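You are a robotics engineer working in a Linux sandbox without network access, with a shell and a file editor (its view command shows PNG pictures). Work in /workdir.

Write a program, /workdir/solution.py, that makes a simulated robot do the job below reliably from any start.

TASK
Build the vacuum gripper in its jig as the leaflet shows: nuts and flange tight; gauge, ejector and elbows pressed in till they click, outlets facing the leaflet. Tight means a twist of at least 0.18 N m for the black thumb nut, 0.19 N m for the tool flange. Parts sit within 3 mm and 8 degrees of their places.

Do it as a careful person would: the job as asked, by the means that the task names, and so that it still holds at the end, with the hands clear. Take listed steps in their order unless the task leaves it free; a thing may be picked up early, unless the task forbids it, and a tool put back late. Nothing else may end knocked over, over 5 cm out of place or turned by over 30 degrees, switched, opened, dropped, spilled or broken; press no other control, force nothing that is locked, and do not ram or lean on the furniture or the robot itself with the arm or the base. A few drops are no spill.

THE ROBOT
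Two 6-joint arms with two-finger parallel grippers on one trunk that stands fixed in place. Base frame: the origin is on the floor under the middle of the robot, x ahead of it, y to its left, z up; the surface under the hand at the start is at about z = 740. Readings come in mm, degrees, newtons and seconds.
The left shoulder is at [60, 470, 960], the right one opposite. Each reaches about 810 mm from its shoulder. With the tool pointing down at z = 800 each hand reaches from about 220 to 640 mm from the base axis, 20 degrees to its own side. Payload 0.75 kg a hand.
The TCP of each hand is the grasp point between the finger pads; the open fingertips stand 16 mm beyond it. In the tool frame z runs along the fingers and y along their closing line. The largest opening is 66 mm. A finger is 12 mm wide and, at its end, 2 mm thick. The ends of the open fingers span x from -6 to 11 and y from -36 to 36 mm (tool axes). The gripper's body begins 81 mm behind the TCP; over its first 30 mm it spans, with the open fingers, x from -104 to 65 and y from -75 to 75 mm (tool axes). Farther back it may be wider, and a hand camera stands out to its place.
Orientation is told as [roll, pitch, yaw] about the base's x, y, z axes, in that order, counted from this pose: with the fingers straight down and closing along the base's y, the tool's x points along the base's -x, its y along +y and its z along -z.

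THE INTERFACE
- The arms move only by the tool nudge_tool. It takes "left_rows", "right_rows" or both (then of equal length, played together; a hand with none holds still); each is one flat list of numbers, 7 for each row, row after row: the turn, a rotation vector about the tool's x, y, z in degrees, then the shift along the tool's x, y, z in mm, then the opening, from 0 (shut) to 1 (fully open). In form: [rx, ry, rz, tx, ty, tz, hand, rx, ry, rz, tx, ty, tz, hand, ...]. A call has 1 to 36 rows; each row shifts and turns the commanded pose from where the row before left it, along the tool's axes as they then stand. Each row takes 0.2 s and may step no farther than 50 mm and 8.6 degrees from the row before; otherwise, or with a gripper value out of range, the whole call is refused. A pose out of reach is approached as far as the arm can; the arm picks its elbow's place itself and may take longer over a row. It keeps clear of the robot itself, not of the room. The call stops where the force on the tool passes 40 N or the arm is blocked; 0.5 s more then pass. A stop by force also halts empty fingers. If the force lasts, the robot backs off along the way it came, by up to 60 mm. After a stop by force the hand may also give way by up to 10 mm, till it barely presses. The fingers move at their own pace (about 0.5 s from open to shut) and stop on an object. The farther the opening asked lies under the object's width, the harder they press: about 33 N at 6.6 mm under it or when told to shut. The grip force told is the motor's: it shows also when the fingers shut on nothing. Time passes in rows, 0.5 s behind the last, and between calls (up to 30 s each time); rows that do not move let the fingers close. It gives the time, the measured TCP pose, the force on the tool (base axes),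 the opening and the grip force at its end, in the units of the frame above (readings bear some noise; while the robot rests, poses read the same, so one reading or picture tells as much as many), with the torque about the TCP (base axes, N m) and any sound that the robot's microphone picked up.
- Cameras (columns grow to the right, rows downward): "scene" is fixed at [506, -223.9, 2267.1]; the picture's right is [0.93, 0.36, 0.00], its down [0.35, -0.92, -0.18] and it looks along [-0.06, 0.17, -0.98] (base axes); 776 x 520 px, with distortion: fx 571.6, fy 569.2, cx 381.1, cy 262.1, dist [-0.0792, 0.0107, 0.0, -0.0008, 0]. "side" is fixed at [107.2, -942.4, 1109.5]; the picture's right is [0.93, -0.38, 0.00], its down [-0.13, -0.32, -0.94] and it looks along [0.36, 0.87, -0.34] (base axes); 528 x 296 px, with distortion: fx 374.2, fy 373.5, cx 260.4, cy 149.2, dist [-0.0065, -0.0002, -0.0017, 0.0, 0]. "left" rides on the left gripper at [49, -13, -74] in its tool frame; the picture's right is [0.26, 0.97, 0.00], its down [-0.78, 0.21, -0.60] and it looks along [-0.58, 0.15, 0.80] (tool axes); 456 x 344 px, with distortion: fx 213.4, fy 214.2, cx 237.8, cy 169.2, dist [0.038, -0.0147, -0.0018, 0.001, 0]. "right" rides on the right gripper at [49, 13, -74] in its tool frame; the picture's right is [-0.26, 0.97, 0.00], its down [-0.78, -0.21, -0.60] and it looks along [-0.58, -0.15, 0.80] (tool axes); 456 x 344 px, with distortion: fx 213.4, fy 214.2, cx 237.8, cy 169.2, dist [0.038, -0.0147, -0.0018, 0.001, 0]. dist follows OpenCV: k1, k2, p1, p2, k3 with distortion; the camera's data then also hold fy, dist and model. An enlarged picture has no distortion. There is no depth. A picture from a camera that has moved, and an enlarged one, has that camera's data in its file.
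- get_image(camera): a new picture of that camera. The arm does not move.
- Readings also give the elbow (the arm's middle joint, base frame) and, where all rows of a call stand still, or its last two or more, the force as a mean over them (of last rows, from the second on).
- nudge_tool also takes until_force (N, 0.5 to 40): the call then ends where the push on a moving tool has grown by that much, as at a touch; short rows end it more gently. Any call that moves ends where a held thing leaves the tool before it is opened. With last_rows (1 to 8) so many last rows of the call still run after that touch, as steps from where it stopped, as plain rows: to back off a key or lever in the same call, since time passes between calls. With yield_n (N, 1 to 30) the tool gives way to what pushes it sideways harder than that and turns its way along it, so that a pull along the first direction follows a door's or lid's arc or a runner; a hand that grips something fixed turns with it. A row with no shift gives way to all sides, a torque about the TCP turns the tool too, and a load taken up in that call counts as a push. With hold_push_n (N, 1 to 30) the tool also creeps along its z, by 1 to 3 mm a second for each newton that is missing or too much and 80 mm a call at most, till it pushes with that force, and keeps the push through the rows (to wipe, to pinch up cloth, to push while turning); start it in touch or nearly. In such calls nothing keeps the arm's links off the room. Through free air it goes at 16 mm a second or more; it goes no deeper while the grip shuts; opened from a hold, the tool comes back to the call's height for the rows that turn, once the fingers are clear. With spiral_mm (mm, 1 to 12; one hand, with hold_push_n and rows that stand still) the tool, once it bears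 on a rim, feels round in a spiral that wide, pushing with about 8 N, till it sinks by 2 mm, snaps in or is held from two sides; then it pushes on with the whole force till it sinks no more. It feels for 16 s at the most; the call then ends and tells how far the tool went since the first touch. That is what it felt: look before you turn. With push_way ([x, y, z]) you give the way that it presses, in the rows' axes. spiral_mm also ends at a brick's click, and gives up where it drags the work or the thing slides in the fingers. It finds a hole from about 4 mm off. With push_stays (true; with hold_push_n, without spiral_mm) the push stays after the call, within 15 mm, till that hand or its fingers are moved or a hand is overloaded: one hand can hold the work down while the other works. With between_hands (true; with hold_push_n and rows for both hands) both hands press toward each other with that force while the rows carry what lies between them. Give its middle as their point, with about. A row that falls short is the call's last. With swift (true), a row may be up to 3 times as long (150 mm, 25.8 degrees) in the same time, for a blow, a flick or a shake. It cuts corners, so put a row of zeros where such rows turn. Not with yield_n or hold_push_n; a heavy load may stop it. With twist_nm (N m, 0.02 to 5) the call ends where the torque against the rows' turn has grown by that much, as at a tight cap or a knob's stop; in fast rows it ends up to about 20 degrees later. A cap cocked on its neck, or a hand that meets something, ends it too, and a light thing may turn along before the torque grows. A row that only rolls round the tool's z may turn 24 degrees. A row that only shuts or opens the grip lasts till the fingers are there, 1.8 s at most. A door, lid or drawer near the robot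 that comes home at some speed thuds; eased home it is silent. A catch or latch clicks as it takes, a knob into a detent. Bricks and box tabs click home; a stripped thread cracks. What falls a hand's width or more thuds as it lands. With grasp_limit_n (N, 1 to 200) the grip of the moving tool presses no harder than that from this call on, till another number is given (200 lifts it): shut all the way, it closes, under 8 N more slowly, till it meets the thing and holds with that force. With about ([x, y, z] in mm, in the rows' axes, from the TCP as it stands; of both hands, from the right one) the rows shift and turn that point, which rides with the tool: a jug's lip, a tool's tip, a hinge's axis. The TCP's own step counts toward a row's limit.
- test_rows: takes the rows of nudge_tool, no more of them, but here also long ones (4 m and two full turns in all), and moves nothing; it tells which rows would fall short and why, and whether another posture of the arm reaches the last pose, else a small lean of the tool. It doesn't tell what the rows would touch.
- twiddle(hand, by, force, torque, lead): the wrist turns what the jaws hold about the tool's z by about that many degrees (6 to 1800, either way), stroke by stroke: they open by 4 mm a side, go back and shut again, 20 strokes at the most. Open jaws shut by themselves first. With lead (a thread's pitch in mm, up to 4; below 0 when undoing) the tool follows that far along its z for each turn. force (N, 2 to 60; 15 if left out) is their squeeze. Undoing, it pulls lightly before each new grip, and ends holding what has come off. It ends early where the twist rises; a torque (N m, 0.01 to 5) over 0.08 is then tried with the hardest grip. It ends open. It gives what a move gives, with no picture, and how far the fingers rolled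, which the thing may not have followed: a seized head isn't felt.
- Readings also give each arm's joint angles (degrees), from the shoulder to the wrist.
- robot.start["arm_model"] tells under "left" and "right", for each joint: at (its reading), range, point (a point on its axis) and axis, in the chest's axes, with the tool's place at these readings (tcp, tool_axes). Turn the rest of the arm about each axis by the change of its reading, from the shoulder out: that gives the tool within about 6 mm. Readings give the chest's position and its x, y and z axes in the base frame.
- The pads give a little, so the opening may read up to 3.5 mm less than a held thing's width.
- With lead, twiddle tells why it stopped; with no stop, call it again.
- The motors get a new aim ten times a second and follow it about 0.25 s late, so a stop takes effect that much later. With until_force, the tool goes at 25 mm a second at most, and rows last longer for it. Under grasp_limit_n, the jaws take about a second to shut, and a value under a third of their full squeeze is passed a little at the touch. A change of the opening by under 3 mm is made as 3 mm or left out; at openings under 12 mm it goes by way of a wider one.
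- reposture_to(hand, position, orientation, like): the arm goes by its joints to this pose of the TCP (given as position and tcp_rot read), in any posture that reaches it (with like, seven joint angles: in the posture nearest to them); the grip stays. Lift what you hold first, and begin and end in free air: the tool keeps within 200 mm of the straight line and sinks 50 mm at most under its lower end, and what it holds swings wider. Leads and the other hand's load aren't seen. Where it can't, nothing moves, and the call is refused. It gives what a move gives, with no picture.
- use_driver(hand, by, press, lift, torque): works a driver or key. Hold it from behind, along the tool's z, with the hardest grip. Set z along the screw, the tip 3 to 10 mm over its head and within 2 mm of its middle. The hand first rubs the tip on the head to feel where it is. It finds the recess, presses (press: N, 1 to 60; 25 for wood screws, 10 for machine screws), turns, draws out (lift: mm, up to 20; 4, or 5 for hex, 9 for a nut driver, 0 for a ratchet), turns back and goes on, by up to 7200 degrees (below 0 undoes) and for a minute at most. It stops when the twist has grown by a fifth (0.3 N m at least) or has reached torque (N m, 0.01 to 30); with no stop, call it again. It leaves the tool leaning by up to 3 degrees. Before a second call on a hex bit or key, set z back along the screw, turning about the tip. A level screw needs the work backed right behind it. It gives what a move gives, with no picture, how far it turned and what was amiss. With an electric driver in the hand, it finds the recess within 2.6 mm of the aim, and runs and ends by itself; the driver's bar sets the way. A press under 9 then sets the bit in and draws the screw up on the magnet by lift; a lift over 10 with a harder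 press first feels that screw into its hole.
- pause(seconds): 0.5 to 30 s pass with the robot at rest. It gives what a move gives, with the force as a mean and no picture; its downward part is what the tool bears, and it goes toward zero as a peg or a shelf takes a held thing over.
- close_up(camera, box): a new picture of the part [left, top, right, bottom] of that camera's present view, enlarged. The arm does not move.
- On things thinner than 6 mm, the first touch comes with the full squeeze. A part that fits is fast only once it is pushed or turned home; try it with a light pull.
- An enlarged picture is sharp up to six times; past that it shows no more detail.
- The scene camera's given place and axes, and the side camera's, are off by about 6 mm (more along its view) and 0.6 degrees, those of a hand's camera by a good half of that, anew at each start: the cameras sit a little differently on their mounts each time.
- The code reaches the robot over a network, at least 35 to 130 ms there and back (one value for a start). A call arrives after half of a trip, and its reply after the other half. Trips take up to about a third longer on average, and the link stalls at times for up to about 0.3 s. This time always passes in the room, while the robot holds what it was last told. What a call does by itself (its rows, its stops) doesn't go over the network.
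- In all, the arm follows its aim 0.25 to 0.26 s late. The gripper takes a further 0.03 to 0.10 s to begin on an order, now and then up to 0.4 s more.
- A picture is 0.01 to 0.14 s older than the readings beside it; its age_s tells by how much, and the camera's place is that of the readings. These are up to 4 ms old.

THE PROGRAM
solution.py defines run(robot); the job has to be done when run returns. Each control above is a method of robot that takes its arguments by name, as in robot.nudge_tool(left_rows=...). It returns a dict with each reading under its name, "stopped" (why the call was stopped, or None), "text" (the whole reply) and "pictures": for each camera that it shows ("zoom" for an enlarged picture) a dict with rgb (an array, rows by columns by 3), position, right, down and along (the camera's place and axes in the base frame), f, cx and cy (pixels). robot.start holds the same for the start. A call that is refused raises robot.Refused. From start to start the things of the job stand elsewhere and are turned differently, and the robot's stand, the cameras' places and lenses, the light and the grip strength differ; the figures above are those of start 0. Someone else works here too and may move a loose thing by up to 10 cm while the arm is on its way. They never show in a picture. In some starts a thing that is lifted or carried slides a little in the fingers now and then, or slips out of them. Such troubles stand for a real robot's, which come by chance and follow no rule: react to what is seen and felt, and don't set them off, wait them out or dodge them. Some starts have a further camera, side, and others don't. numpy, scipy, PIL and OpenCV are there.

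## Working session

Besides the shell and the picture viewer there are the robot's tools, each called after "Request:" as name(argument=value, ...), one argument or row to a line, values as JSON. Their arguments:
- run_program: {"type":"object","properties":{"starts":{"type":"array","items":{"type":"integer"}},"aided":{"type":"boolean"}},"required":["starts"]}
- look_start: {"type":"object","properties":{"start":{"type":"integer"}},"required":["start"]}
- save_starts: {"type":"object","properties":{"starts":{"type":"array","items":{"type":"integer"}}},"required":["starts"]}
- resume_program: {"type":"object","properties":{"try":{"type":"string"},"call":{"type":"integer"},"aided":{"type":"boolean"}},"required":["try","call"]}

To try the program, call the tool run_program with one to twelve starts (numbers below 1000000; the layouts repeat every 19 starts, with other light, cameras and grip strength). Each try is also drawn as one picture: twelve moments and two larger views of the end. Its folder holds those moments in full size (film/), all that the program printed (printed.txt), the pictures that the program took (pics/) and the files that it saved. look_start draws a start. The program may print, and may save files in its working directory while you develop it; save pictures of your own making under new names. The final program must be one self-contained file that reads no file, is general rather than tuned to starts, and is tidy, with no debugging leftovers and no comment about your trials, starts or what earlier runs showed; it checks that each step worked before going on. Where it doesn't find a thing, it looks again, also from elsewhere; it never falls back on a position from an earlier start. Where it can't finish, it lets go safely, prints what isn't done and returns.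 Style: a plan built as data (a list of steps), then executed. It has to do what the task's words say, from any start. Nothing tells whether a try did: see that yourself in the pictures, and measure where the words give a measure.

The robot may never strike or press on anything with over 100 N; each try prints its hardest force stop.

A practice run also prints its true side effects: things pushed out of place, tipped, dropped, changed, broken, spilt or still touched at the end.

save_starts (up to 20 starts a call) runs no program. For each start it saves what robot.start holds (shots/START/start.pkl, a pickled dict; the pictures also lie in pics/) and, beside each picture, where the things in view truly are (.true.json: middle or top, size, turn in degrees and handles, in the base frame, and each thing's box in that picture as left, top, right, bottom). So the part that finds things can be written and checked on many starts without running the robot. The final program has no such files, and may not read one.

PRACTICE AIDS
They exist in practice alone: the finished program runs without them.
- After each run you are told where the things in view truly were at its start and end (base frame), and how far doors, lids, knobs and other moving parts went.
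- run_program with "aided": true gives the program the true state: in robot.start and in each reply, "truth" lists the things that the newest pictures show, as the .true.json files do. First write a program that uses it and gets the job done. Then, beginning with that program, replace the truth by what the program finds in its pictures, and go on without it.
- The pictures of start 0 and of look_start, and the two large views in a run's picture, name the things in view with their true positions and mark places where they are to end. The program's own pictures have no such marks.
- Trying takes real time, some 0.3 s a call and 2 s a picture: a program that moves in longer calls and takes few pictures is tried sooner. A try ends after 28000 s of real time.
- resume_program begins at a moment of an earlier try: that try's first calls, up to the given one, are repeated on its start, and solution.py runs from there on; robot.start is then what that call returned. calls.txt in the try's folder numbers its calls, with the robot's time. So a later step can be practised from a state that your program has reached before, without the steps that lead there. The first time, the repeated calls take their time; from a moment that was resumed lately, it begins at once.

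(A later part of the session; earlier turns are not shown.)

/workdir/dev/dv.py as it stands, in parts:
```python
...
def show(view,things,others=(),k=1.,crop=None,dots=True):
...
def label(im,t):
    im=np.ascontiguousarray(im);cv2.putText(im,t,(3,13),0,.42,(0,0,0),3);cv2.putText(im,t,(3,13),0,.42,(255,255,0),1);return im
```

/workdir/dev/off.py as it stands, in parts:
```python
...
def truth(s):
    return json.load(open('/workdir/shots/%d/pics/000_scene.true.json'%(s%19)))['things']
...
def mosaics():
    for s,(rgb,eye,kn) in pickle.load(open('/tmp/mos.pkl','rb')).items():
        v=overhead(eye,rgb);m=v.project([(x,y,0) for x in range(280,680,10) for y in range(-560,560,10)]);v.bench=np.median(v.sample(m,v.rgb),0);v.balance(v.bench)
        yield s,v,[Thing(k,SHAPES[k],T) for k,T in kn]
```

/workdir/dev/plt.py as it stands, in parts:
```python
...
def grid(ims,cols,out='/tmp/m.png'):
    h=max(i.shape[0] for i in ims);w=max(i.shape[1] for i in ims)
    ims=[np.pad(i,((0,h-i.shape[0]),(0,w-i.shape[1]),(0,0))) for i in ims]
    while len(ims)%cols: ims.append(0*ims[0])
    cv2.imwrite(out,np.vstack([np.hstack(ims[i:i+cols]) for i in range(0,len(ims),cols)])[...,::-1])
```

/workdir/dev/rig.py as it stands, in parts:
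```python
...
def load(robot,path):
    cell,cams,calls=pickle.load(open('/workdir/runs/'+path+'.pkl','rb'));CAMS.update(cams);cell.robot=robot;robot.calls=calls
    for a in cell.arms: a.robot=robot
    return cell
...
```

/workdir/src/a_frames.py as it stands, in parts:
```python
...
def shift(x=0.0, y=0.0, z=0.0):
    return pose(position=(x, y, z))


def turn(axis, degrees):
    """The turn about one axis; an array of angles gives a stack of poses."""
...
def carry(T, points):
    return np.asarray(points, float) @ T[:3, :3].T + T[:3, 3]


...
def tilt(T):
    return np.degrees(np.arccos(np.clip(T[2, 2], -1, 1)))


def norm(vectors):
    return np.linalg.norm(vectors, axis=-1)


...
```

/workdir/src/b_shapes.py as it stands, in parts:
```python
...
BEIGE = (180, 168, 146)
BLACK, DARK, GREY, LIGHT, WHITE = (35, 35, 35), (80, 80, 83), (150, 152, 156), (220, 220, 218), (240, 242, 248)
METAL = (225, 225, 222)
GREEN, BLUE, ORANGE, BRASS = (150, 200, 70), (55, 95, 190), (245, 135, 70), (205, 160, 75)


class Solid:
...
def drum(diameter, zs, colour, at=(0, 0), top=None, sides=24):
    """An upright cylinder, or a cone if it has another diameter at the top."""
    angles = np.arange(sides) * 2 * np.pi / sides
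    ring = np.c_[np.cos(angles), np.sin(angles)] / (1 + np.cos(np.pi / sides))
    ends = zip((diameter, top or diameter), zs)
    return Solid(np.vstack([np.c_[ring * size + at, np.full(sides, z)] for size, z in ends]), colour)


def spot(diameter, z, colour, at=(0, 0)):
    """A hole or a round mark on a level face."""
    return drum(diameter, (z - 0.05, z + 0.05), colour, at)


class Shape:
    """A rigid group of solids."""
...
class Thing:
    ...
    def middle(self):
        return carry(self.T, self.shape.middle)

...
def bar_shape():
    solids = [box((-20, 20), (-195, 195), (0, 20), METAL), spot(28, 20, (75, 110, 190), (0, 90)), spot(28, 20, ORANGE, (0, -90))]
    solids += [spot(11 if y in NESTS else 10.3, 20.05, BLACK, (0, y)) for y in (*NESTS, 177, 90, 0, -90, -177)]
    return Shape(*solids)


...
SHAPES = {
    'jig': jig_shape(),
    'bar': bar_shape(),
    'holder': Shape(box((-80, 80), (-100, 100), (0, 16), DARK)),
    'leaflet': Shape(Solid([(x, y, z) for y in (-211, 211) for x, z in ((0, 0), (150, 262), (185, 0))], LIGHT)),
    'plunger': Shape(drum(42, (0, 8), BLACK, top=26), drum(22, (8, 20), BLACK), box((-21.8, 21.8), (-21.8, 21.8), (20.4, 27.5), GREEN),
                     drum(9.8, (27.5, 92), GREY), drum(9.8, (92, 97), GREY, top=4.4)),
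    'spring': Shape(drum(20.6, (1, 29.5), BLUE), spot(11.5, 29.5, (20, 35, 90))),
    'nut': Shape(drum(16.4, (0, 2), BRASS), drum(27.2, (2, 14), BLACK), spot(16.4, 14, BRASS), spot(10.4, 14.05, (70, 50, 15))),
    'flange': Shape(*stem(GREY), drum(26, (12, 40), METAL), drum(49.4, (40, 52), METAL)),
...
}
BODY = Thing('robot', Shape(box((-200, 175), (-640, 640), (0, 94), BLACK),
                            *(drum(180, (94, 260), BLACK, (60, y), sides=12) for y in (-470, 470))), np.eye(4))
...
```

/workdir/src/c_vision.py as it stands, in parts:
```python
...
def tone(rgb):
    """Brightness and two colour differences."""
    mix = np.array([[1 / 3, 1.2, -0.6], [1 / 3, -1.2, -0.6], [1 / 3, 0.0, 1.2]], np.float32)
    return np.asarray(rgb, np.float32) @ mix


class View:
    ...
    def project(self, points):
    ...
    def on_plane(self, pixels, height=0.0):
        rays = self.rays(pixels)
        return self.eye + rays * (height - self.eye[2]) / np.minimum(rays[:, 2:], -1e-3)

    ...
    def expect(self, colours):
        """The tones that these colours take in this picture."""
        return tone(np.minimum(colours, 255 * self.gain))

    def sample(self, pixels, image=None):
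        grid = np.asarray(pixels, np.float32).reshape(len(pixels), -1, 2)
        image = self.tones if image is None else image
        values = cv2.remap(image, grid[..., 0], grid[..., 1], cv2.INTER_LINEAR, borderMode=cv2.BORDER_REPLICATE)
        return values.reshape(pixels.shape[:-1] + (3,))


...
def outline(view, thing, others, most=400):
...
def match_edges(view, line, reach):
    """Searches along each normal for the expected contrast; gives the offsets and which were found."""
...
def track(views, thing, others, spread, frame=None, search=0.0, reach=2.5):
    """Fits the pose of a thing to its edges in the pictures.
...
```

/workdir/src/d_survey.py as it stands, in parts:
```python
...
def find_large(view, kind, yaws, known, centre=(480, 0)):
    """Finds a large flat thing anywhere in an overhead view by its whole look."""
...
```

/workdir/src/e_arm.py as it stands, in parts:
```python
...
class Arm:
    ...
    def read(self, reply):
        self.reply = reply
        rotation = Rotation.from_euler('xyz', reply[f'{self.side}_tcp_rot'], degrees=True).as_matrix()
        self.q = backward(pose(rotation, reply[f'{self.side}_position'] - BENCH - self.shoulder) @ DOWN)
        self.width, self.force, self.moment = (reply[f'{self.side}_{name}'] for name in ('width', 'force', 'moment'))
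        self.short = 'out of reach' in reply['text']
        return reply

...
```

View /tmp/m.png

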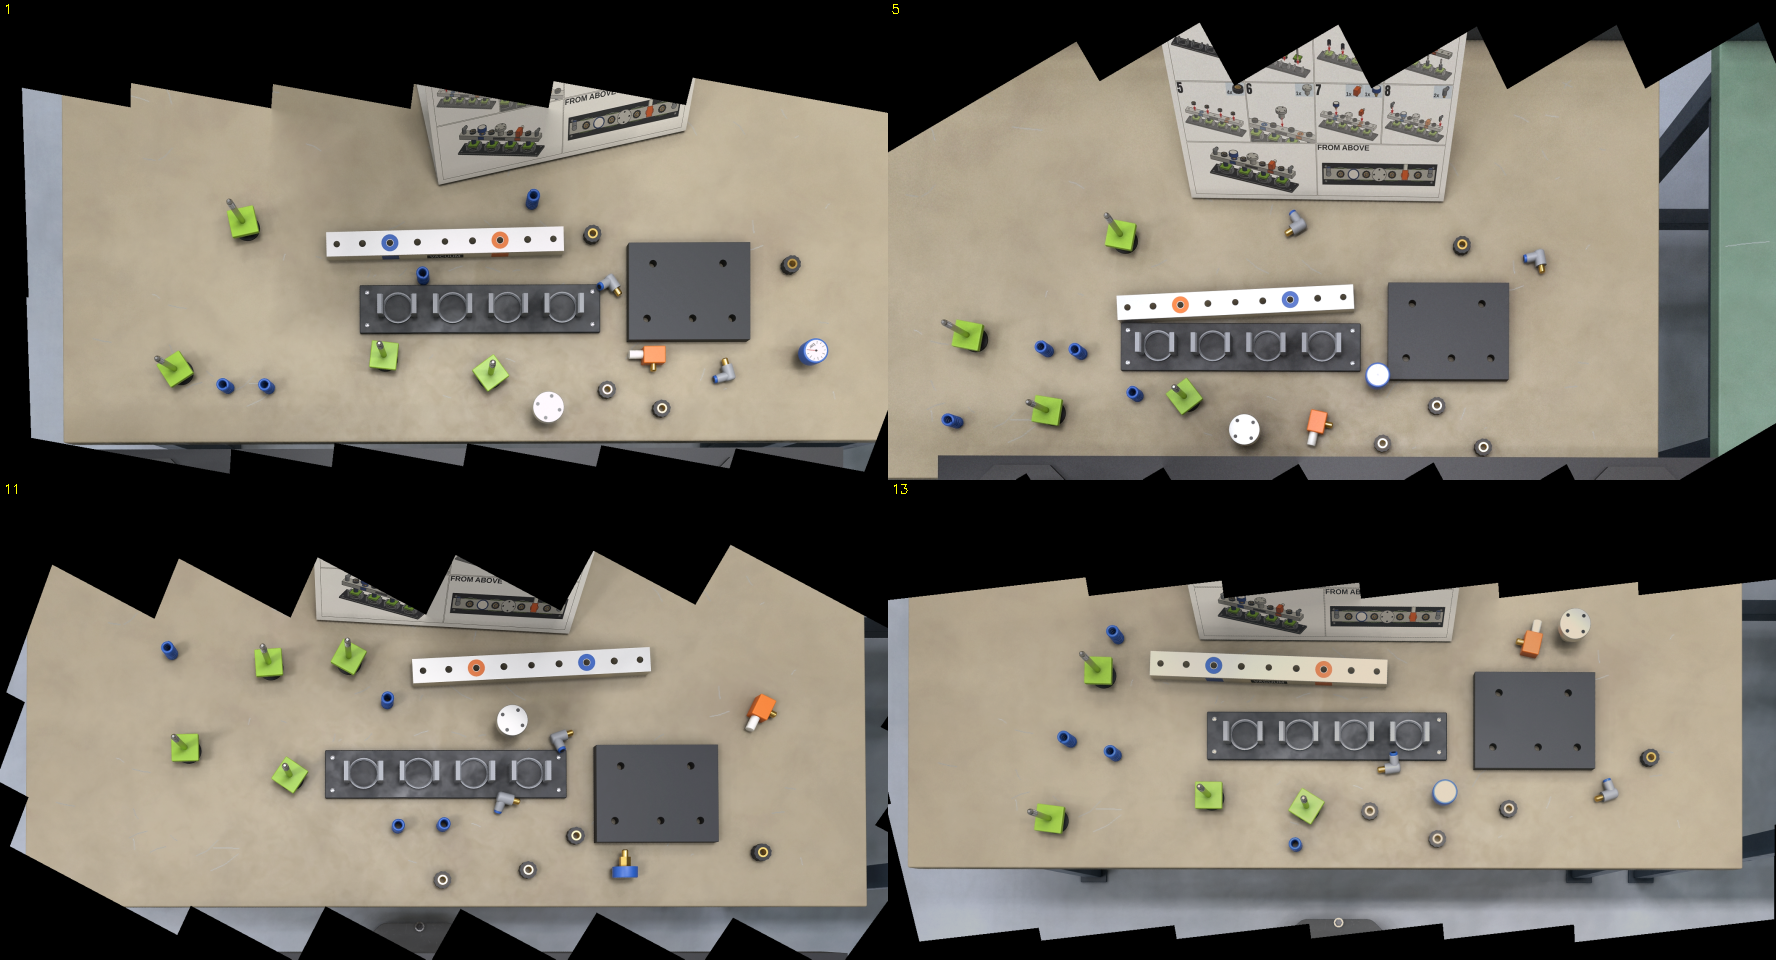

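```bash
cd /workdir; python3 - <<'EOF'
p='/workdir/src/b_shapes.py';s=open(p).read()
s=s.replace("""BODY = Thing(""","""

def resting(kind, *angles, axis='x'):
    \"\"\"The poses of a part that rests on the bench, with its middle over the origin, tipped by these angles.\"\"\"
    shape, tipped = SHAPES[kind], [turn(axis, angle) for angle in angles]
    return [shift(*-carry(T, shape.middle)[:2], -carry(T, shape.corners)[:, 2].min()) @ T for T in tipped]


# How many of each part there are, how many turns about its axis leave it alike and how it can rest.
COUNTS = {'plunger': 4, 'spring': 4, 'nut': 4, 'flange': 1, 'gauge': 1, 'ejector': 1, 'elbow': 2, 'bar': 1}
FOLDS = {'plunger': 4, 'spring': 24, 'nut': 24, 'flange': 24, 'gauge': 24, 'ejector': 1, 'elbow': 1, 'bar': 1}
RESTS = {'plunger': resting('plunger', 0, 90, 105), 'spring': resting('spring', 0, 90), 'nut': resting('nut', 0, 90, 180),
         'flange': resting('flange', 0, 62, 180), 'gauge': resting('gauge', 0, 90, 60, 180),
         'ejector': resting('ejector', 90, -90, 180) + resting('ejector', -90, axis='y'),
         'elbow': resting('elbow', 90, -90), 'bar': resting('bar', 0)}
BODY = Thing(""")
s=s.replace("spot(28, 20, (75, 110, 190), (0, 90))","spot(28, 20, BLUE, (0, 90))").replace("spot(11.5, 29.5, (20, 35, 90))","spot(11.5, 29.5, NAVY)").replace("spot(10.4, 14.05, (70, 50, 15))","spot(10.4, 14.05, BROWN)")
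s=s.replace("(245, 135, 70), (205, 160, 75)\n","(245, 135, 70), (205, 160, 75)\nNAVY, BROWN = (20, 35, 90), (70, 50, 15)\n")
open(p,'w').write(s)
p='/workdir/src/d_survey.py';s=open(p).read()
s+='''

def find_bar(view, known):
    """Finds the bar and tells its ends apart by the two coloured rings."""
    bar, fit = find_large(view, 'bar', range(0, 360, 4), known)
    rings = [view.sample(view.project(carry(bar.T @ shift(0, y, 20), drum(20, (0, 0.1), BLUE).corners)))[:, 2].mean()
             for y in (90, -90)]
    return bar.at(bar.T @ turn('z', 0 if rings[0] > rings[1] else 180)), fit


# Each colour, with the most glare that is expected on it.
PALETTE = {BEIGE: 0.05, BLACK: 0.45, DARK: 0.3, GREY: 0.3, LIGHT: 0.2, WHITE: 0.1, METAL: 0.2, GREEN: 0.35,
           BLUE: 0.3, ORANGE: 0.3, BRASS: 0.7, NAVY: 0.2, BROWN: 0.3}


class Survey:
    """Explains an overhead view, thing by thing. costs tells for each colour how badly it fits each pixel."""

    def __init__(self, view):
        self.view = view
        small = cv2.resize(view.rgb, None, fx=0.5, fy=0.5, interpolation=cv2.INTER_AREA)
        levels, index = np.unique((small // 6).reshape(-1, 3) @ [1849, 43, 1], return_inverse=True)
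        tones = tone((np.stack([levels // 1849, levels // 43 % 43, levels % 43], -1) * 6 + 2.5) * view.gain) * [0.6, 1, 1]
        self.costs = {}
        for colour, most in PALETTE.items():
            least = np.full(len(levels), 30.0)
            for shade, glare in itertools.product(np.arange(0.45, 1.16, 0.05), np.linspace(0, most, 7)):
                look = view.expect(shade * np.array(colour) + 255 * glare) * [0.6, 1, 1]
                least = np.minimum(least, norm(tones - look) + 15 * glare + 12 * abs(shade - 1))
            self.costs[colour] = np.float32(least[index].reshape(small.shape[:2]))
        self.seen = cv2.erode(np.uint8(small.max(-1) > 0), np.ones((5, 5))) > 0
        bare = cv2.morphologyEx(np.uint8(self.costs[BEIGE] < 18), cv2.MORPH_OPEN, np.ones((15, 15)))
        rim = max(cv2.findContours(bare, cv2.RETR_EXTERNAL, cv2.CHAIN_APPROX_SIMPLE)[0], key=cv2.contourArea)
        self.bench = cv2.fillConvexPoly(np.zeros(bare.shape, np.uint8), cv2.convexHull(rim), 1) * self.seen > 0
        self.near_edge = view.on_plane([(view.size[0] / 2, 2 * np.flatnonzero(self.bench[:, bare.shape[1] // 2])[-1])])[0, 0]
        self.unexplained = self.costs[BEIGE] * self.bench
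        self.things = []

    def paint(self, thing, corner=(0, 0), size=None):
        """For each colour of a thing, a mask of where it shows."""
        colours = list({solid.colour: 0 for solid in thing.shape.solids})
        canvas = np.zeros(self.seen.shape if size is None else size[::-1], np.uint8)
        for solid in sorted(thing.shape.solids, key=lambda solid: carry(thing.T, solid.corners)[:, 2].max()):
            pixels = (self.view.project(carry(thing.T, solid.corners)) - 0.5) / 2 - corner
            cv2.fillConvexPoly(canvas, cv2.convexHull(np.int32(16 * pixels + 0.5)), 1 + colours.index(solid.colour), shift=4)
        return {colour: canvas == 1 + k for k, colour in enumerate(colours)}

    def accept(self, thing, margin=3):
        """Adds a thing; its pixels are explained from now on."""
        self.things.append(thing)
        for colour, mask in self.paint(thing).items():
            mask = cv2.dilate(np.uint8(mask), np.ones((margin, margin))) > 0
            self.unexplained[mask] = np.minimum(self.unexplained, self.costs[colour] * (thing.kind != 'leaflet'))[mask]

    def find_leaflet(self):
        """The wedge that covers the most of what is not bench, beyond the work."""
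        foreign = cv2.morphologyEx(np.uint8(self.unexplained > 20), cv2.MORPH_CLOSE, np.ones((5, 5)))
        merit = cv2.resize(np.float32(foreign - 0.5) * self.bench, None, fx=0.25, fy=0.25, interpolation=cv2.INTER_AREA)
        margin, best = 60, (-np.inf, None)
        merit = cv2.copyMakeBorder(merit, *[margin] * 4, cv2.BORDER_CONSTANT)
        place = np.array([700.0, 0.0, 0.0])
        for yaws in (range(-45, 46, 5), range(-45, 46), range(-45, 46)):
            best = -np.inf, None
            for yaw in yaws:
                leaflet = Thing('leaflet', SHAPES['leaflet'], shift(*place) @ turn('z', yaw))
                pixels = self.view.project(carry(leaflet.T, leaflet.shape.corners)) / 8
                low = pixels.min(0)
                wedge = cv2.fillConvexPoly(np.zeros(np.int32(np.ptp(pixels, axis=0))[::-1] + 2, np.float32),
                                           cv2.convexHull(np.int32(pixels - low + 0.5)), 1)
                _, covered, _, corner = cv2.minMaxLoc(cv2.matchTemplate(merit, wedge, cv2.TM_CCORR))
                way = np.diff(self.view.on_plane([8 * low, 8 * (np.array(corner) - margin + 0.5)]), axis=0)[0]
                best = max(best, (covered, leaflet.at(shift(*way) @ leaflet.T)), key=lambda item: item[0])
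            place = best[1].T[:3, 3]
        return best[1]

    def match(self, thing, reach):
        """Slides a thing by up to reach pixels to where it explains the most; gives that gain and the thing there."""
        pixels = (self.view.project(carry(thing.T, thing.shape.corners)) - 0.5) / 2
        corner = np.int32(pixels.min(0)) - 1
        size = np.int32(pixels.max(0)) + 2 - corner
        centre = [float(value) for value in corner + (size - 1) / 2]
        window = lambda image: cv2.getRectSubPix(image, (size + 2 * reach).tolist(), centre)
        gain = sum(cv2.matchTemplate(window(self.unexplained) - window(self.costs[colour]), np.float32(mask), cv2.TM_CCORR)
                   for colour, mask in self.paint(thing, corner, size).items())
        _, best, _, at = cv2.minMaxLoc(gain)
        way = np.diff(self.view.on_plane([2 * corner, 2 * (corner + at - reach)], thing.middle[2]), axis=0)[0]
        return best, thing.at(shift(*way) @ thing.T)

    def candidates(self, kind, count):
        """The likeliest poses for parts of a kind."""
        shape, found = SHAPES[kind], []
        masks = self.paint(Thing(kind, shape, shift(450) @ RESTS[kind][0]))
        hints = sum(np.sqrt(mask.sum()) * cv2.GaussianBlur(np.maximum(self.unexplained - self.costs[colour] - 4, 0), (0, 0), 7)
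                    for colour, mask in masks.items())
        for _ in range(count + 4):
            pixel = cv2.minMaxLoc(hints)[3]
            cv2.circle(hints, pixel, 20, 0, -1)
            place = self.view.on_plane([2 * np.array(pixel)], 15)[0] * [1, 1, 0]
            tried = [self.match(Thing(kind, shape, shift(*place) @ turn('z', yaw) @ rest), 16) for rest in RESTS[kind]
                     for yaw in range(0, 360 // FOLDS[kind] if abs(rest[2, 2]) > 0.99 else 360, 15)]
            found += [thing for gain, thing in sorted(tried, key=lambda item: -item[0])[:3] if gain > 0]
        return found

    def find_parts(self, wanted):
        """Finds up to so many parts of each kind, the plainest first."""
        pool, wanted = [], dict(wanted)
        for kind, count in wanted.items():
            for thing in self.candidates(kind, count) if count else []:
                yaw = 0.01 if is_round(thing) else 6
                fit = track([self.view], thing, self.things, (2, 2, 0.01, 0.01, 0.01, yaw), reach=3)
                if fit.share > 0.45:
                    pool.append((fit.share, thing.at(fit.T)))
        found = []
        while pool:
            merits = [share * self.match(thing, 1)[0] for share, thing in pool]
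            if max(merits) < 300:
                break
            share, part = pool[int(np.argmax(merits))]
            LOG_(part.kind, part.middle.round(), 'tilt %.0f share %.2f merit %.0f' % (tilt(part.T), share, max(merits)))
            self.accept(part)
            found.append(part)
            wanted[part.kind] -= 1
            pool = [item for item in pool if wanted[item[1].kind] and norm(item[1].middle[:2] - part.middle[:2]) > 17]
        return found


def is_round(thing):
    """Whether a turn about the vertical leaves the thing alike."""
    return FOLDS.get(thing.kind) == 24 and abs(thing.T[2, 2]) > 0.9
'''
open(p,'w').write(s)
EOF
cat > dev/det.py <<'EOF'
import sys;sys.path.insert(0,'/workdir/dev')
import dv
from off import *
L=[]
dv.LOG_=lambda *a:L.append(' '.join(map(str,a)))
sel=[int(a) for a in sys.argv[1:]];out={};ims=[]
for s,v,kn in mosaics():
    if sel and s%19 not in sel: continue
    t0=time.time();L.clear();S=Survey(v)
    for t in kn:
        if t.kind!='bar': S.accept(t,7)
    S.accept(find_bar(v,S.things)[0],7);S.accept(S.find_leaflet(),15);t1=time.time()
    P=S.find_parts({k:n for k,n in COUNTS.items() if k!='bar'})
    tr=[(t['name'].split()[-1],np.array(t['centre'])-BENCH,t['tilt']) for t in truth(s)]
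    bar=[t for t in S.things if t.kind=='bar'][0];off=bar.middle-[c for k,c,_ in tr if k=='bar'][0]
    bad=[(k,c) for k,c,tl in tr if k!='bar' and not any(p.kind==k and norm((p.middle-off-c)[:2])<12 and abs(tilt(p.T)-tl)<20 for p in P)]
    print(s%19,len(P),'t %.0f %.0f'%(t1-t0,time.time()-t1),'edge %.0f'%S.near_edge,'BAD' if bad else '',bad,'| least',L[-1],'| minshare',min(l.split('share ')[1][:4] for l in L),flush=True)
    out[s%19]=[(t.kind,t.T) for t in S.things],S.near_edge
    ims.append(label(show(v,S.things,k=.42),str(s%19)))
for i in range(0,len(ims),4): grid(ims[i:i+4],2,'/tmp/det%d.png'%(i//4))
if not sel: pickle.dump(out,open('/workdir/dev/worlds.pkl','wb'))
EOF
python3 dev/det.py 1 5 11 13
```

```text
1 17 t 4 5 edge 212  [] | least nut [ 298. -269.    7.] tilt 0 share 0.96 merit 3069 | minshare 0.63
5 10 t 3 4 edge 172 BAD [('nut', array([209., -87.,   7.])), ('nut', array([ 539., -218.,    7.])), ('nut', array([ 272., -176.,    7.])), ('nut', array([ 203., -254.,    7.])), ('gauge', array([315., -77.,  23.]))] | least spring [291. 325.  14.] tilt 0 share 0.94 merit 4320 | minshare 0.83
11 17 t 4 5 edge 239  [] | least nut [283.   4.   7.] tilt 0 share 0.83 merit 1879 | minshare 0.49
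13 14 t 4 4 edge 302 BAD [('nut', array([394., -71.,   7.])), ('flange', array([ 690., -401.,   26.])), ('gauge', array([ 420., -192.,   23.]))] | least nut [ 351. -174.    7.] tilt 0 share 0.92 merit 719 | minshare 0.70
```

View /tmp/det0.png

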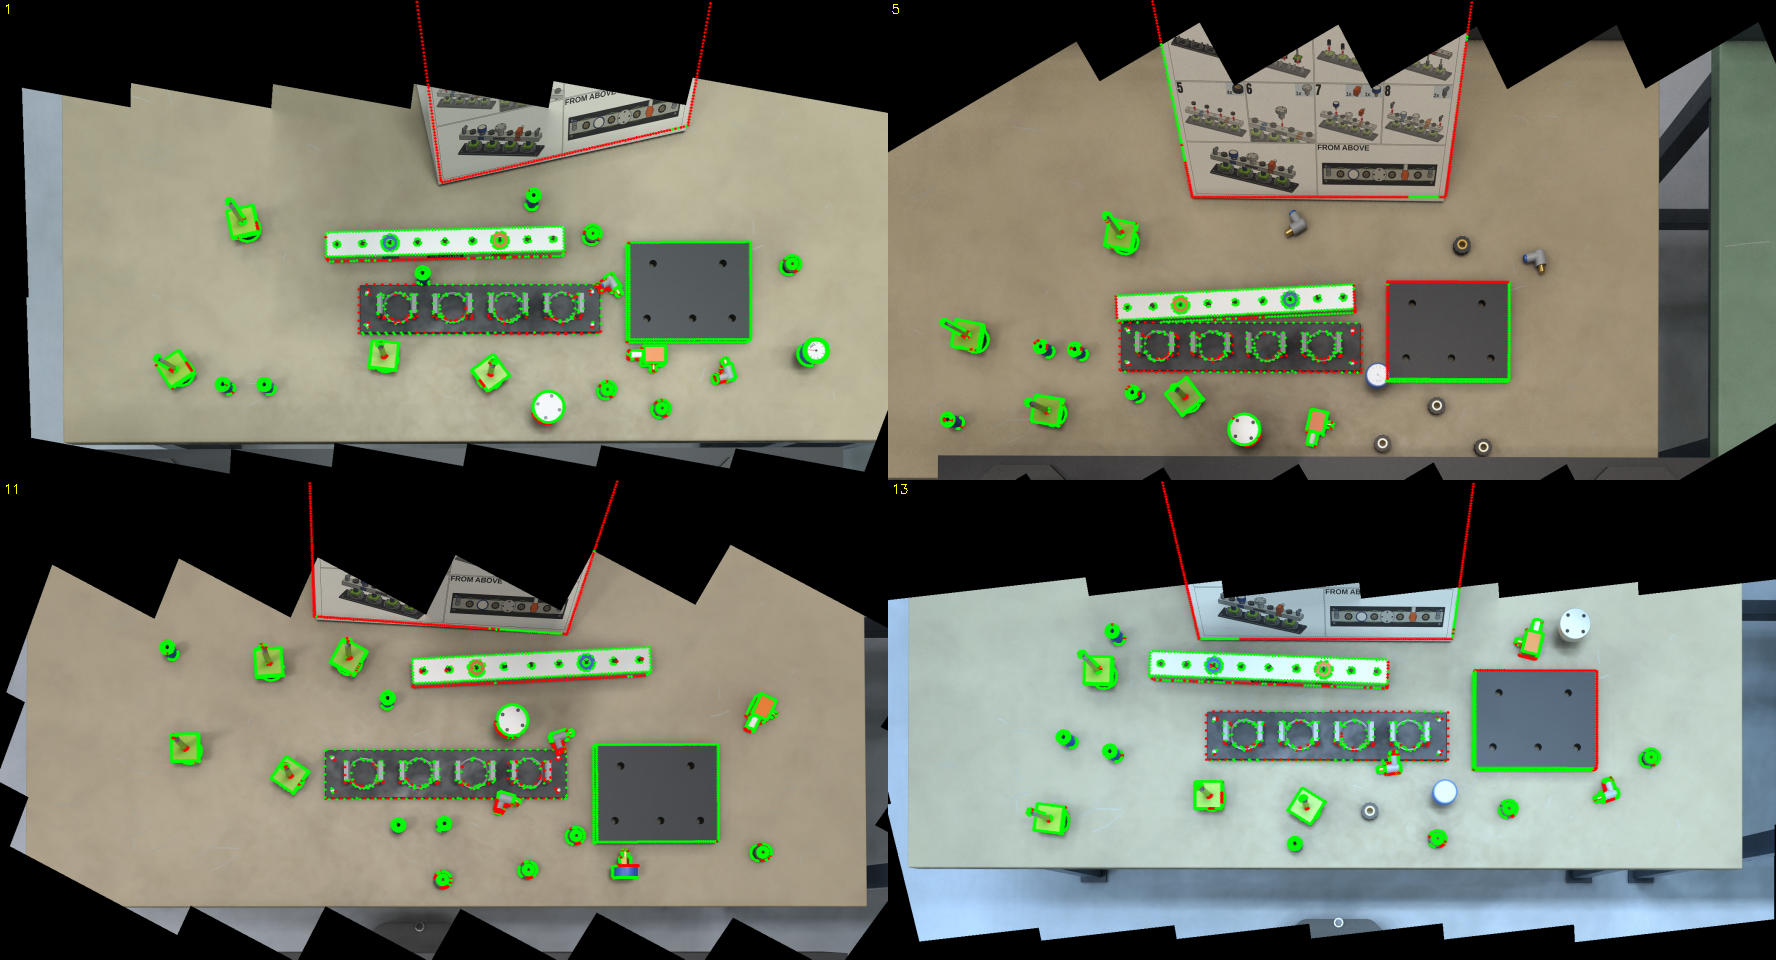

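```bash
cd /workdir; python3 - <<'EOF'
p='/workdir/src/d_survey.py';s=open(p).read()
old=s[s.index("        small = cv2.resize(view.rgb, None, fx=0.5"):s.index("        self.things = []\n\n    def paint")]
new='''        small = cv2.resize(view.rgb, None, fx=0.5, fy=0.5, interpolation=cv2.INTER_AREA)
        seen = cv2.erode(np.uint8(small.max(-1) > 0), np.ones((5, 5))) > 0
        ratios = small * view.gain / BEIGE
        bare = (np.ptp(ratios, axis=-1) < 0.11 * ratios.mean(-1)) & (abs(ratios.mean(-1) - 0.9) < 0.35)
        bare = cv2.morphologyEx(np.uint8(bare), cv2.MORPH_OPEN, np.ones((11, 11)))
        rim = max(cv2.findContours(bare, cv2.RETR_EXTERNAL, cv2.CHAIN_APPROX_SIMPLE)[0], key=cv2.contourArea)
        bench = cv2.fillConvexPoly(np.zeros(bare.shape, np.uint8), cv2.convexHull(rim), 1)
        last_row = int(np.median([np.flatnonzero(column)[-1] for column in bare.T if column.any()]))
        bench[last_row:] = 0
        self.bench = (cv2.erode(bench, np.ones((5, 5))) > 0) & seen
        self.near_edge = view.on_plane([(view.size[0] / 2, 2 * last_row)])[0, 0]
        light = cv2.blur(ratios.mean(-1) * bare, (91, 91)) + 1e-3
        light /= cv2.blur(np.float32(bare), (91, 91)) + 1e-3
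        levels = np.minimum(small * view.gain / light[..., None] // 5, 63).astype(int)
        levels, index = np.unique(levels.reshape(-1, 3) @ [4096, 64, 1], return_inverse=True)
        tones = tone(np.stack([levels // 4096, levels // 64 % 64, levels % 64], -1) * 5 + 2.5) * [0.6, 1, 1]
        self.costs = {}
        for colour, most in PALETTE.items():
            least = np.full(len(levels), 30.0)
            for shade, glare in itertools.product(np.arange(0.45, 1.06, 0.05), np.linspace(0, most, 8)):
                look = view.expect(shade * np.array(colour) + 255 * glare) * [0.6, 1, 1]
                least = np.minimum(least, norm(tones - look) + 15 * glare + 12 * abs(shade - 1))
            self.costs[colour] = np.float32(least[index].reshape(bare.shape))
        self.unexplained = self.costs[BEIGE] * self.bench
'''
s=s.replace(old,new).replace("self.seen.shape","self.bench.shape").replace("BEIGE: 0.05, BLACK","BEIGE: 0.0, BLACK").replace("WHITE: 0.1,","WHITE: 0.2,")
s=s.replace('''    def find_parts(self, wanted):
        """Finds up to so many parts of each kind, the plainest first."""
        pool, wanted = [], dict(wanted)
''','''    def find_parts(self, wanted):
        """Finds up to so many parts of each kind, the plainest first."""
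        pool, wanted = [], dict(wanted)
''')
s=s.replace("""> 17]
        return found
""","""> 17]
        return found + (self.find_parts(wanted) if found else [])
""")
open(p,'w').write(s)
EOF
python3 dev/det.py
```

```text
0 17 t 3 4 edge 218  [] | least nut [253. -97.   7.] tilt 0 share 0.93 merit 3221 | minshare 0.75
1 17 t 3 4 edge 215  [] | least elbow [ 466. -273.    9.] tilt 90 share 0.63 merit 3517 | minshare 0.63
2 17 t 3 4 edge 215  [] | least nut [254. -62.   7.] tilt 0 share 0.91 merit 2622 | minshare 0.49
3 17 t 3 5 edge 204  [] | least ejector [287. -52.  10.] tilt 90 share 0.99 merit 7203 | minshare 0.57
4 17 t 3 5 edge 197  [] | least nut [276. -81.   7.] tilt 0 share 0.94 merit 1984 | minshare 0.78
5 17 t 3 5 edge 191  [] | least nut [210. -83.   7.] tilt 0 share 0.89 merit 1475 | minshare 0.71
6 17 t 3 4 edge 270  [] | least flange [ 498. -499.   26.] tilt 0 share 0.77 merit 7326 | minshare 0.77
7 17 t 3 4 edge 212  [] | least nut [337.  91.   7.] tilt 0 share 0.87 merit 1680 | minshare 0.64
8 17 t 3 4 edge 212  [] | least nut [588. -27.   7.] tilt 0 share 0.85 merit 2079 | minshare 0.66
9 17 t 3 4 edge 263  [] | least nut [364.  12.   7.] tilt 0 share 0.97 merit 2301 | minshare 0.69
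10 17 t 3 4 edge 194  [] | least spring [234. 207.  14.] tilt 0 share 0.92 merit 2383 | minshare 0.65
11 17 t 3 4 edge 240  [] | least nut [283.   4.   7.] tilt 0 share 0.83 merit 2314 | minshare 0.49
12 17 t 3 6 edge 202  [] | least nut [ 312. -148.    7.] tilt 0 share 0.94 merit 1825 | minshare 0.74
13 17 t 3 4 edge 305  [] | least nut [397. -63.   7.] tilt 0 share 0.91 merit 668 | minshare 0.52
14 17 t 3 5 edge 207  [] | least nut [248. -68.   7.] tilt 0 share 0.73 merit 1218 | minshare 0.64
15 17 t 4 5 edge 261 BAD [('flange', array([ 659., -283.,   26.]))] | least nut [373. -35.   7.] tilt 0 share 0.95 merit 4087 | minshare 0.53
16 17 t 3 5 edge 194  [] | least nut [303. 114.   7.] tilt 0 share 0.91 merit 2887 | minshare 0.73
17 17 t 4 5 edge 197  [] | least nut [ 228. -243.    7.] tilt 0 share 0.88 merit 2341 | minshare 0.62
18 17 t 3 5 edge 205  [] | least spring [248. 149.  14.] tilt 0 share 1.00 merit 3120 | minshare 0.71
```

```bash
cd /workdir; cat > /tmp/crops.py <<'EOF'
import sys;sys.path.insert(0,'/workdir/dev')
from off import *
W=pickle.load(open('dev/worlds.pkl','rb'));ims=[]
for s,v,kn in mosaics():
    th=[Thing(k,SHAPES[k],T) for k,T in W[s%19][0]]
    for t in th:
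        if t.kind in('elbow','ejector') or (t.kind=='flange' and s%19 in(15,13)):
            line=outline(v,t,[o for o in th if o is not t]);off,ok=match_edges(v,line,2.);sh=(ok&(abs(off)<1.2)).mean()
            if sh<0.72 or t.kind=='flange': ims.append(label(show(v,[t],th,crop=(t.middle,42,180)),'%d %s %.2f t%.0f'%(s%19,t.kind[:3],sh,tilt(t.T))))
print(len(ims));grid(ims[:24],8,'/tmp/m.png')
EOF
python3 /tmp/crops.py
```

```text
20
```

View /tmp/m.png

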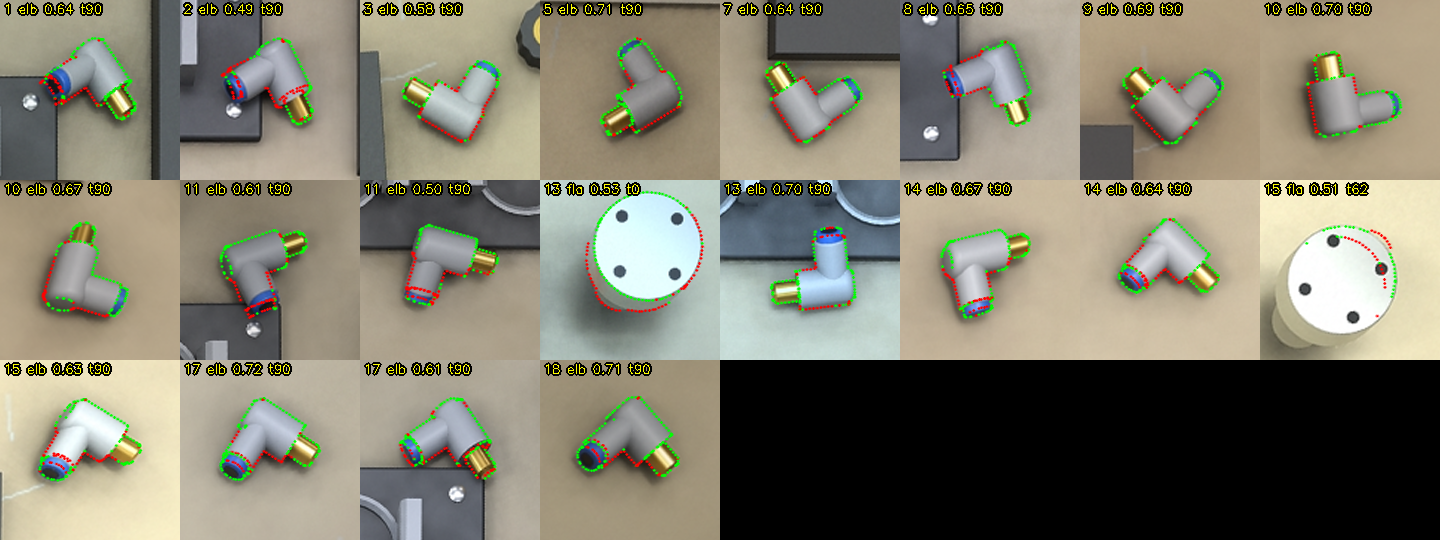

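```bash
cd /workdir; python3 - <<'EOF'
p='/workdir/src/d_survey.py';s=open(p).read()
s=s.replace("""BRASS: 0.7, NAVY: 0.2, BROWN: 0.3}
""","""BRASS: 0.7, NAVY: 0.2, BROWN: 0.3}
# In glare, little but its bolt holes shows of the flange from afar.
DRILLED = Shape(*SHAPES['flange'].solids, *(spot(5.6, 52, BLACK, at) for at in itertools.product((-12.4, 12.4), repeat=2)))
""")
s=s.replace("""        shape, found = SHAPES[kind], []
        masks = self.paint(Thing(kind, shape, shift(450) @ RESTS[kind][0]))
""","""        shape, fold = (DRILLED, 4) if kind == 'flange' else (SHAPES[kind], FOLDS[kind])
        masks, found = self.paint(Thing(kind, shape, shift(450) @ RESTS[kind][0])), []
""").replace("range(0, 360 // FOLDS[kind] if","range(0, 360 // fold if")
s=s.replace("""                yaw = 0.01 if is_round(thing) else 6
                fit = track([self.view], thing, self.things, (2, 2, 0.01, 0.01, 0.01, yaw), reach=3)
                if fit.share > 0.45:
                    pool.append((fit.share, thing.at(fit.T)))
""","""                fit = track([self.view], thing, self.things, (2, 2, 0.01, 0.01, 0.01, 6), reach=3)
                usual = abs(thing.T[2, 2] - RESTS[kind][0][2, 2]) < 0.1
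                if fit.share > 0.35:
                    pool.append((fit.share * (1.0 if usual else 0.75), thing.at(fit.T)))
""")
s=s.replace("merits = [share * self.match(thing, 1)[0] for share, thing in pool]","merits = [share * (self.match(thing, 1)[0] + 500 * share) for share, thing in pool]").replace("max(merits) < 300","max(merits) < 450")
s=s.replace("""            self.accept(part)
            found.append(part)
""","""            self.accept(part)
            part.shape = SHAPES[part.kind]
            found.append(part)
""")
open(p,'w').write(s)
EOF
python3 dev/det.py | cut -c1-150
```

```text
0 17 t 4 5 edge 218 BAD [('flange', array([323.,  95.,  26.]))] | least nut [253. -97.   7.] tilt 0 share 0.91 merit 3601 | minshare 0.29
1 17 t 3 5 edge 215 BAD [('flange', array([ 248., -158.,   26.]))] | least elbow [ 466. -273.    9.] tilt 90 share 0.63 merit 3718 | minshare 0.37
2 17 t 4 5 edge 215 BAD [('flange', array([ 313., -128.,   26.]))] | least nut [254. -62.   7.] tilt 0 share 0.91 merit 3026 | minshare 0.34
3 17 t 3 5 edge 204 BAD [('flange', array([ 279., -162.,   26.]))] | least ejector [287. -52.  10.] tilt 90 share 0.99 merit 7692 | minshare 0.36
4 17 t 3 6 edge 197  [] | least nut [276. -81.   7.] tilt 0 share 0.94 merit 2432 | minshare 0.78
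5 17 t 3 5 edge 191 BAD [('flange', array([225., 137.,  26.]))] | least nut [210. -83.   7.] tilt 0 share 0.90 merit 1894 | minshare 0.38
6 17 t 3 5 edge 270 BAD [('flange', array([ 480., -503.,   26.]))] | least nut [ 305. -305.    7.] tilt 0 share 0.90 merit 3008 | minshare 0.30
7 17 t 3 5 edge 212 BAD [('flange', array([ 411., -436.,   26.]))] | least nut [337.  91.   7.] tilt 0 share 0.87 merit 2024 | minshare 0.29
8 17 t 3 5 edge 212 BAD [('flange', array([512., 207.,  26.]))] | least nut [ 610. -163.    7.] tilt 0 share 0.84 merit 2347 | minshare 0.28
9 17 t 4 6 edge 263 BAD [('flange', array([ 668., -111.,   26.]))] | least nut [364.  12.   7.] tilt 0 share 0.98 merit 2759 | minshare 0.30
10 17 t 4 6 edge 194  [] | least spring [234. 207.  14.] tilt 0 share 0.99 merit 2977 | minshare 0.65
11 17 t 4 5 edge 240 BAD [('flange', array([ 547., -102.,   26.]))] | least nut [283.   4.   7.] tilt 0 share 0.82 merit 2630 | minshare 0.35
12 17 t 4 6 edge 202 BAD [('flange', array([ 553., -217.,   26.]))] | least nut [ 312. -149.    7.] tilt 0 share 0.94 merit 2336 | minshare 0.35
13 17 t 4 5 edge 305 BAD [('flange', array([ 690., -401.,   26.]))] | least nut [397. -63.   7.] tilt 0 share 0.91 merit 1178 | minshare 0.32
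14 17 t 4 8 edge 207  [] | least nut [248. -68.   7.] tilt 0 share 0.73 merit 1514 | minshare 0.64
15 17 t 5 6 edge 261 BAD [('flange', array([ 659., -283.,   26.]))] | least flange [ 683. -308.   26.] tilt 180 share 0.26 merit 4375 | minshare 0.26
16 17 t 4 5 edge 194 BAD [('flange', array([ 509., -471.,   26.]))] | least nut [303. 114.   7.] tilt 0 share 0.91 merit 3222 | minshare 0.27
17 17 t 4 6 edge 197 BAD [('flange', array([ 254., -315.,   26.]))] | least nut [ 228. -243.    7.] tilt 0 share 0.88 merit 2728 | minshare 0.30
18 17 t 3 5 edge 205 BAD [('flange', array([294., -42.,  26.]))] | least flange [305. -46.  26.] tilt 180 share 0.35 merit 2175 | minshare 0.35
```

```bash
cd /workdir; python3 - <<'EOF'
p='/workdir/src/d_survey.py';s=open(p).read()
old=s[s.index("            tried = [self.match("):s.index("        return found\n\n    def find_parts")]
new="""            for rest in RESTS[kind]:
                tried = [self.match(Thing(kind, shape, shift(*place) @ turn('z', yaw) @ rest), 16)
                         for yaw in range(0, 360 // fold if abs(rest[2, 2]) > 0.99 else 360, 15)]
                found += [thing for gain, thing in sorted(tried, key=lambda item: -item[0])[:2] if gain > 0]
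"""
s=s.replace(old,new).replace("merits = [share * (","merits = [share ** 2 * (").replace("max(merits) < 450","max(merits) < 300").replace("(1.0 if usual else 0.75)","(1.0 if usual else 0.85)")
open(p,'w').write(s)
EOF
python3 dev/det.py | cut -c1-150
```

```text
0 17 t 4 6 edge 218  [] | least nut [253. -97.   7.] tilt 0 share 0.91 merit 3284 | minshare 0.75
1 17 t 4 7 edge 215  [] | least elbow [ 466. -273.    9.] tilt 90 share 0.63 merit 2360 | minshare 0.63
2 17 t 3 9 edge 215  [] | least nut [254. -62.   7.] tilt 0 share 0.91 merit 2756 | minshare 0.49
3 17 t 4 7 edge 204  [] | least ejector [287. -52.  10.] tilt 90 share 0.99 merit 7607 | minshare 0.57
4 17 t 3 7 edge 197  [] | least nut [276. -81.   7.] tilt 0 share 0.94 merit 2292 | minshare 0.78
5 17 t 4 6 edge 191  [] | least nut [210. -83.   7.] tilt 0 share 0.90 merit 1706 | minshare 0.71
6 17 t 4 6 edge 270  [] | least nut [ 305. -305.    7.] tilt 0 share 0.90 merit 2717 | minshare 0.78
7 17 t 4 6 edge 212  [] | least nut [337.  91.   7.] tilt 0 share 0.87 merit 1756 | minshare 0.64
8 17 t 4 7 edge 212  [] | least nut [588. -27.   7.] tilt 0 share 0.83 merit 1968 | minshare 0.64
9 17 t 4 5 edge 263  [] | least nut [364.  12.   7.] tilt 0 share 0.98 merit 2693 | minshare 0.69
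10 17 t 4 6 edge 194  [] | least spring [234. 207.  14.] tilt 0 share 0.99 merit 2937 | minshare 0.65
11 17 t 3 5 edge 240  [] | least elbow [ 408. -103.    9.] tilt 90 share 0.49 merit 1417 | minshare 0.49
12 17 t 3 6 edge 202  [] | least nut [ 312. -149.    7.] tilt 0 share 0.94 merit 2205 | minshare 0.78
13 17 t 3 5 edge 305  [] | least nut [397. -63.   7.] tilt 0 share 0.91 merit 1075 | minshare 0.60
14 17 t 3 6 edge 207  [] | least nut [248. -68.   7.] tilt 0 share 0.73 merit 1107 | minshare 0.64
15 17 t 3 6 edge 261  [] | least elbow [ 593. -394.    9.] tilt 90 share 0.65 merit 3610 | minshare 0.65
16 17 t 3 6 edge 194  [] | least nut [303. 114.   7.] tilt 0 share 0.91 merit 2932 | minshare 0.75
17 17 t 3 6 edge 197  [] | least nut [ 228. -243.    7.] tilt 0 share 0.88 merit 2398 | minshare 0.62
18 17 t 4 6 edge 205  [] | least flange [297. -36.  26.] tilt 0 share 0.52 merit 1316 | minshare 0.52
```

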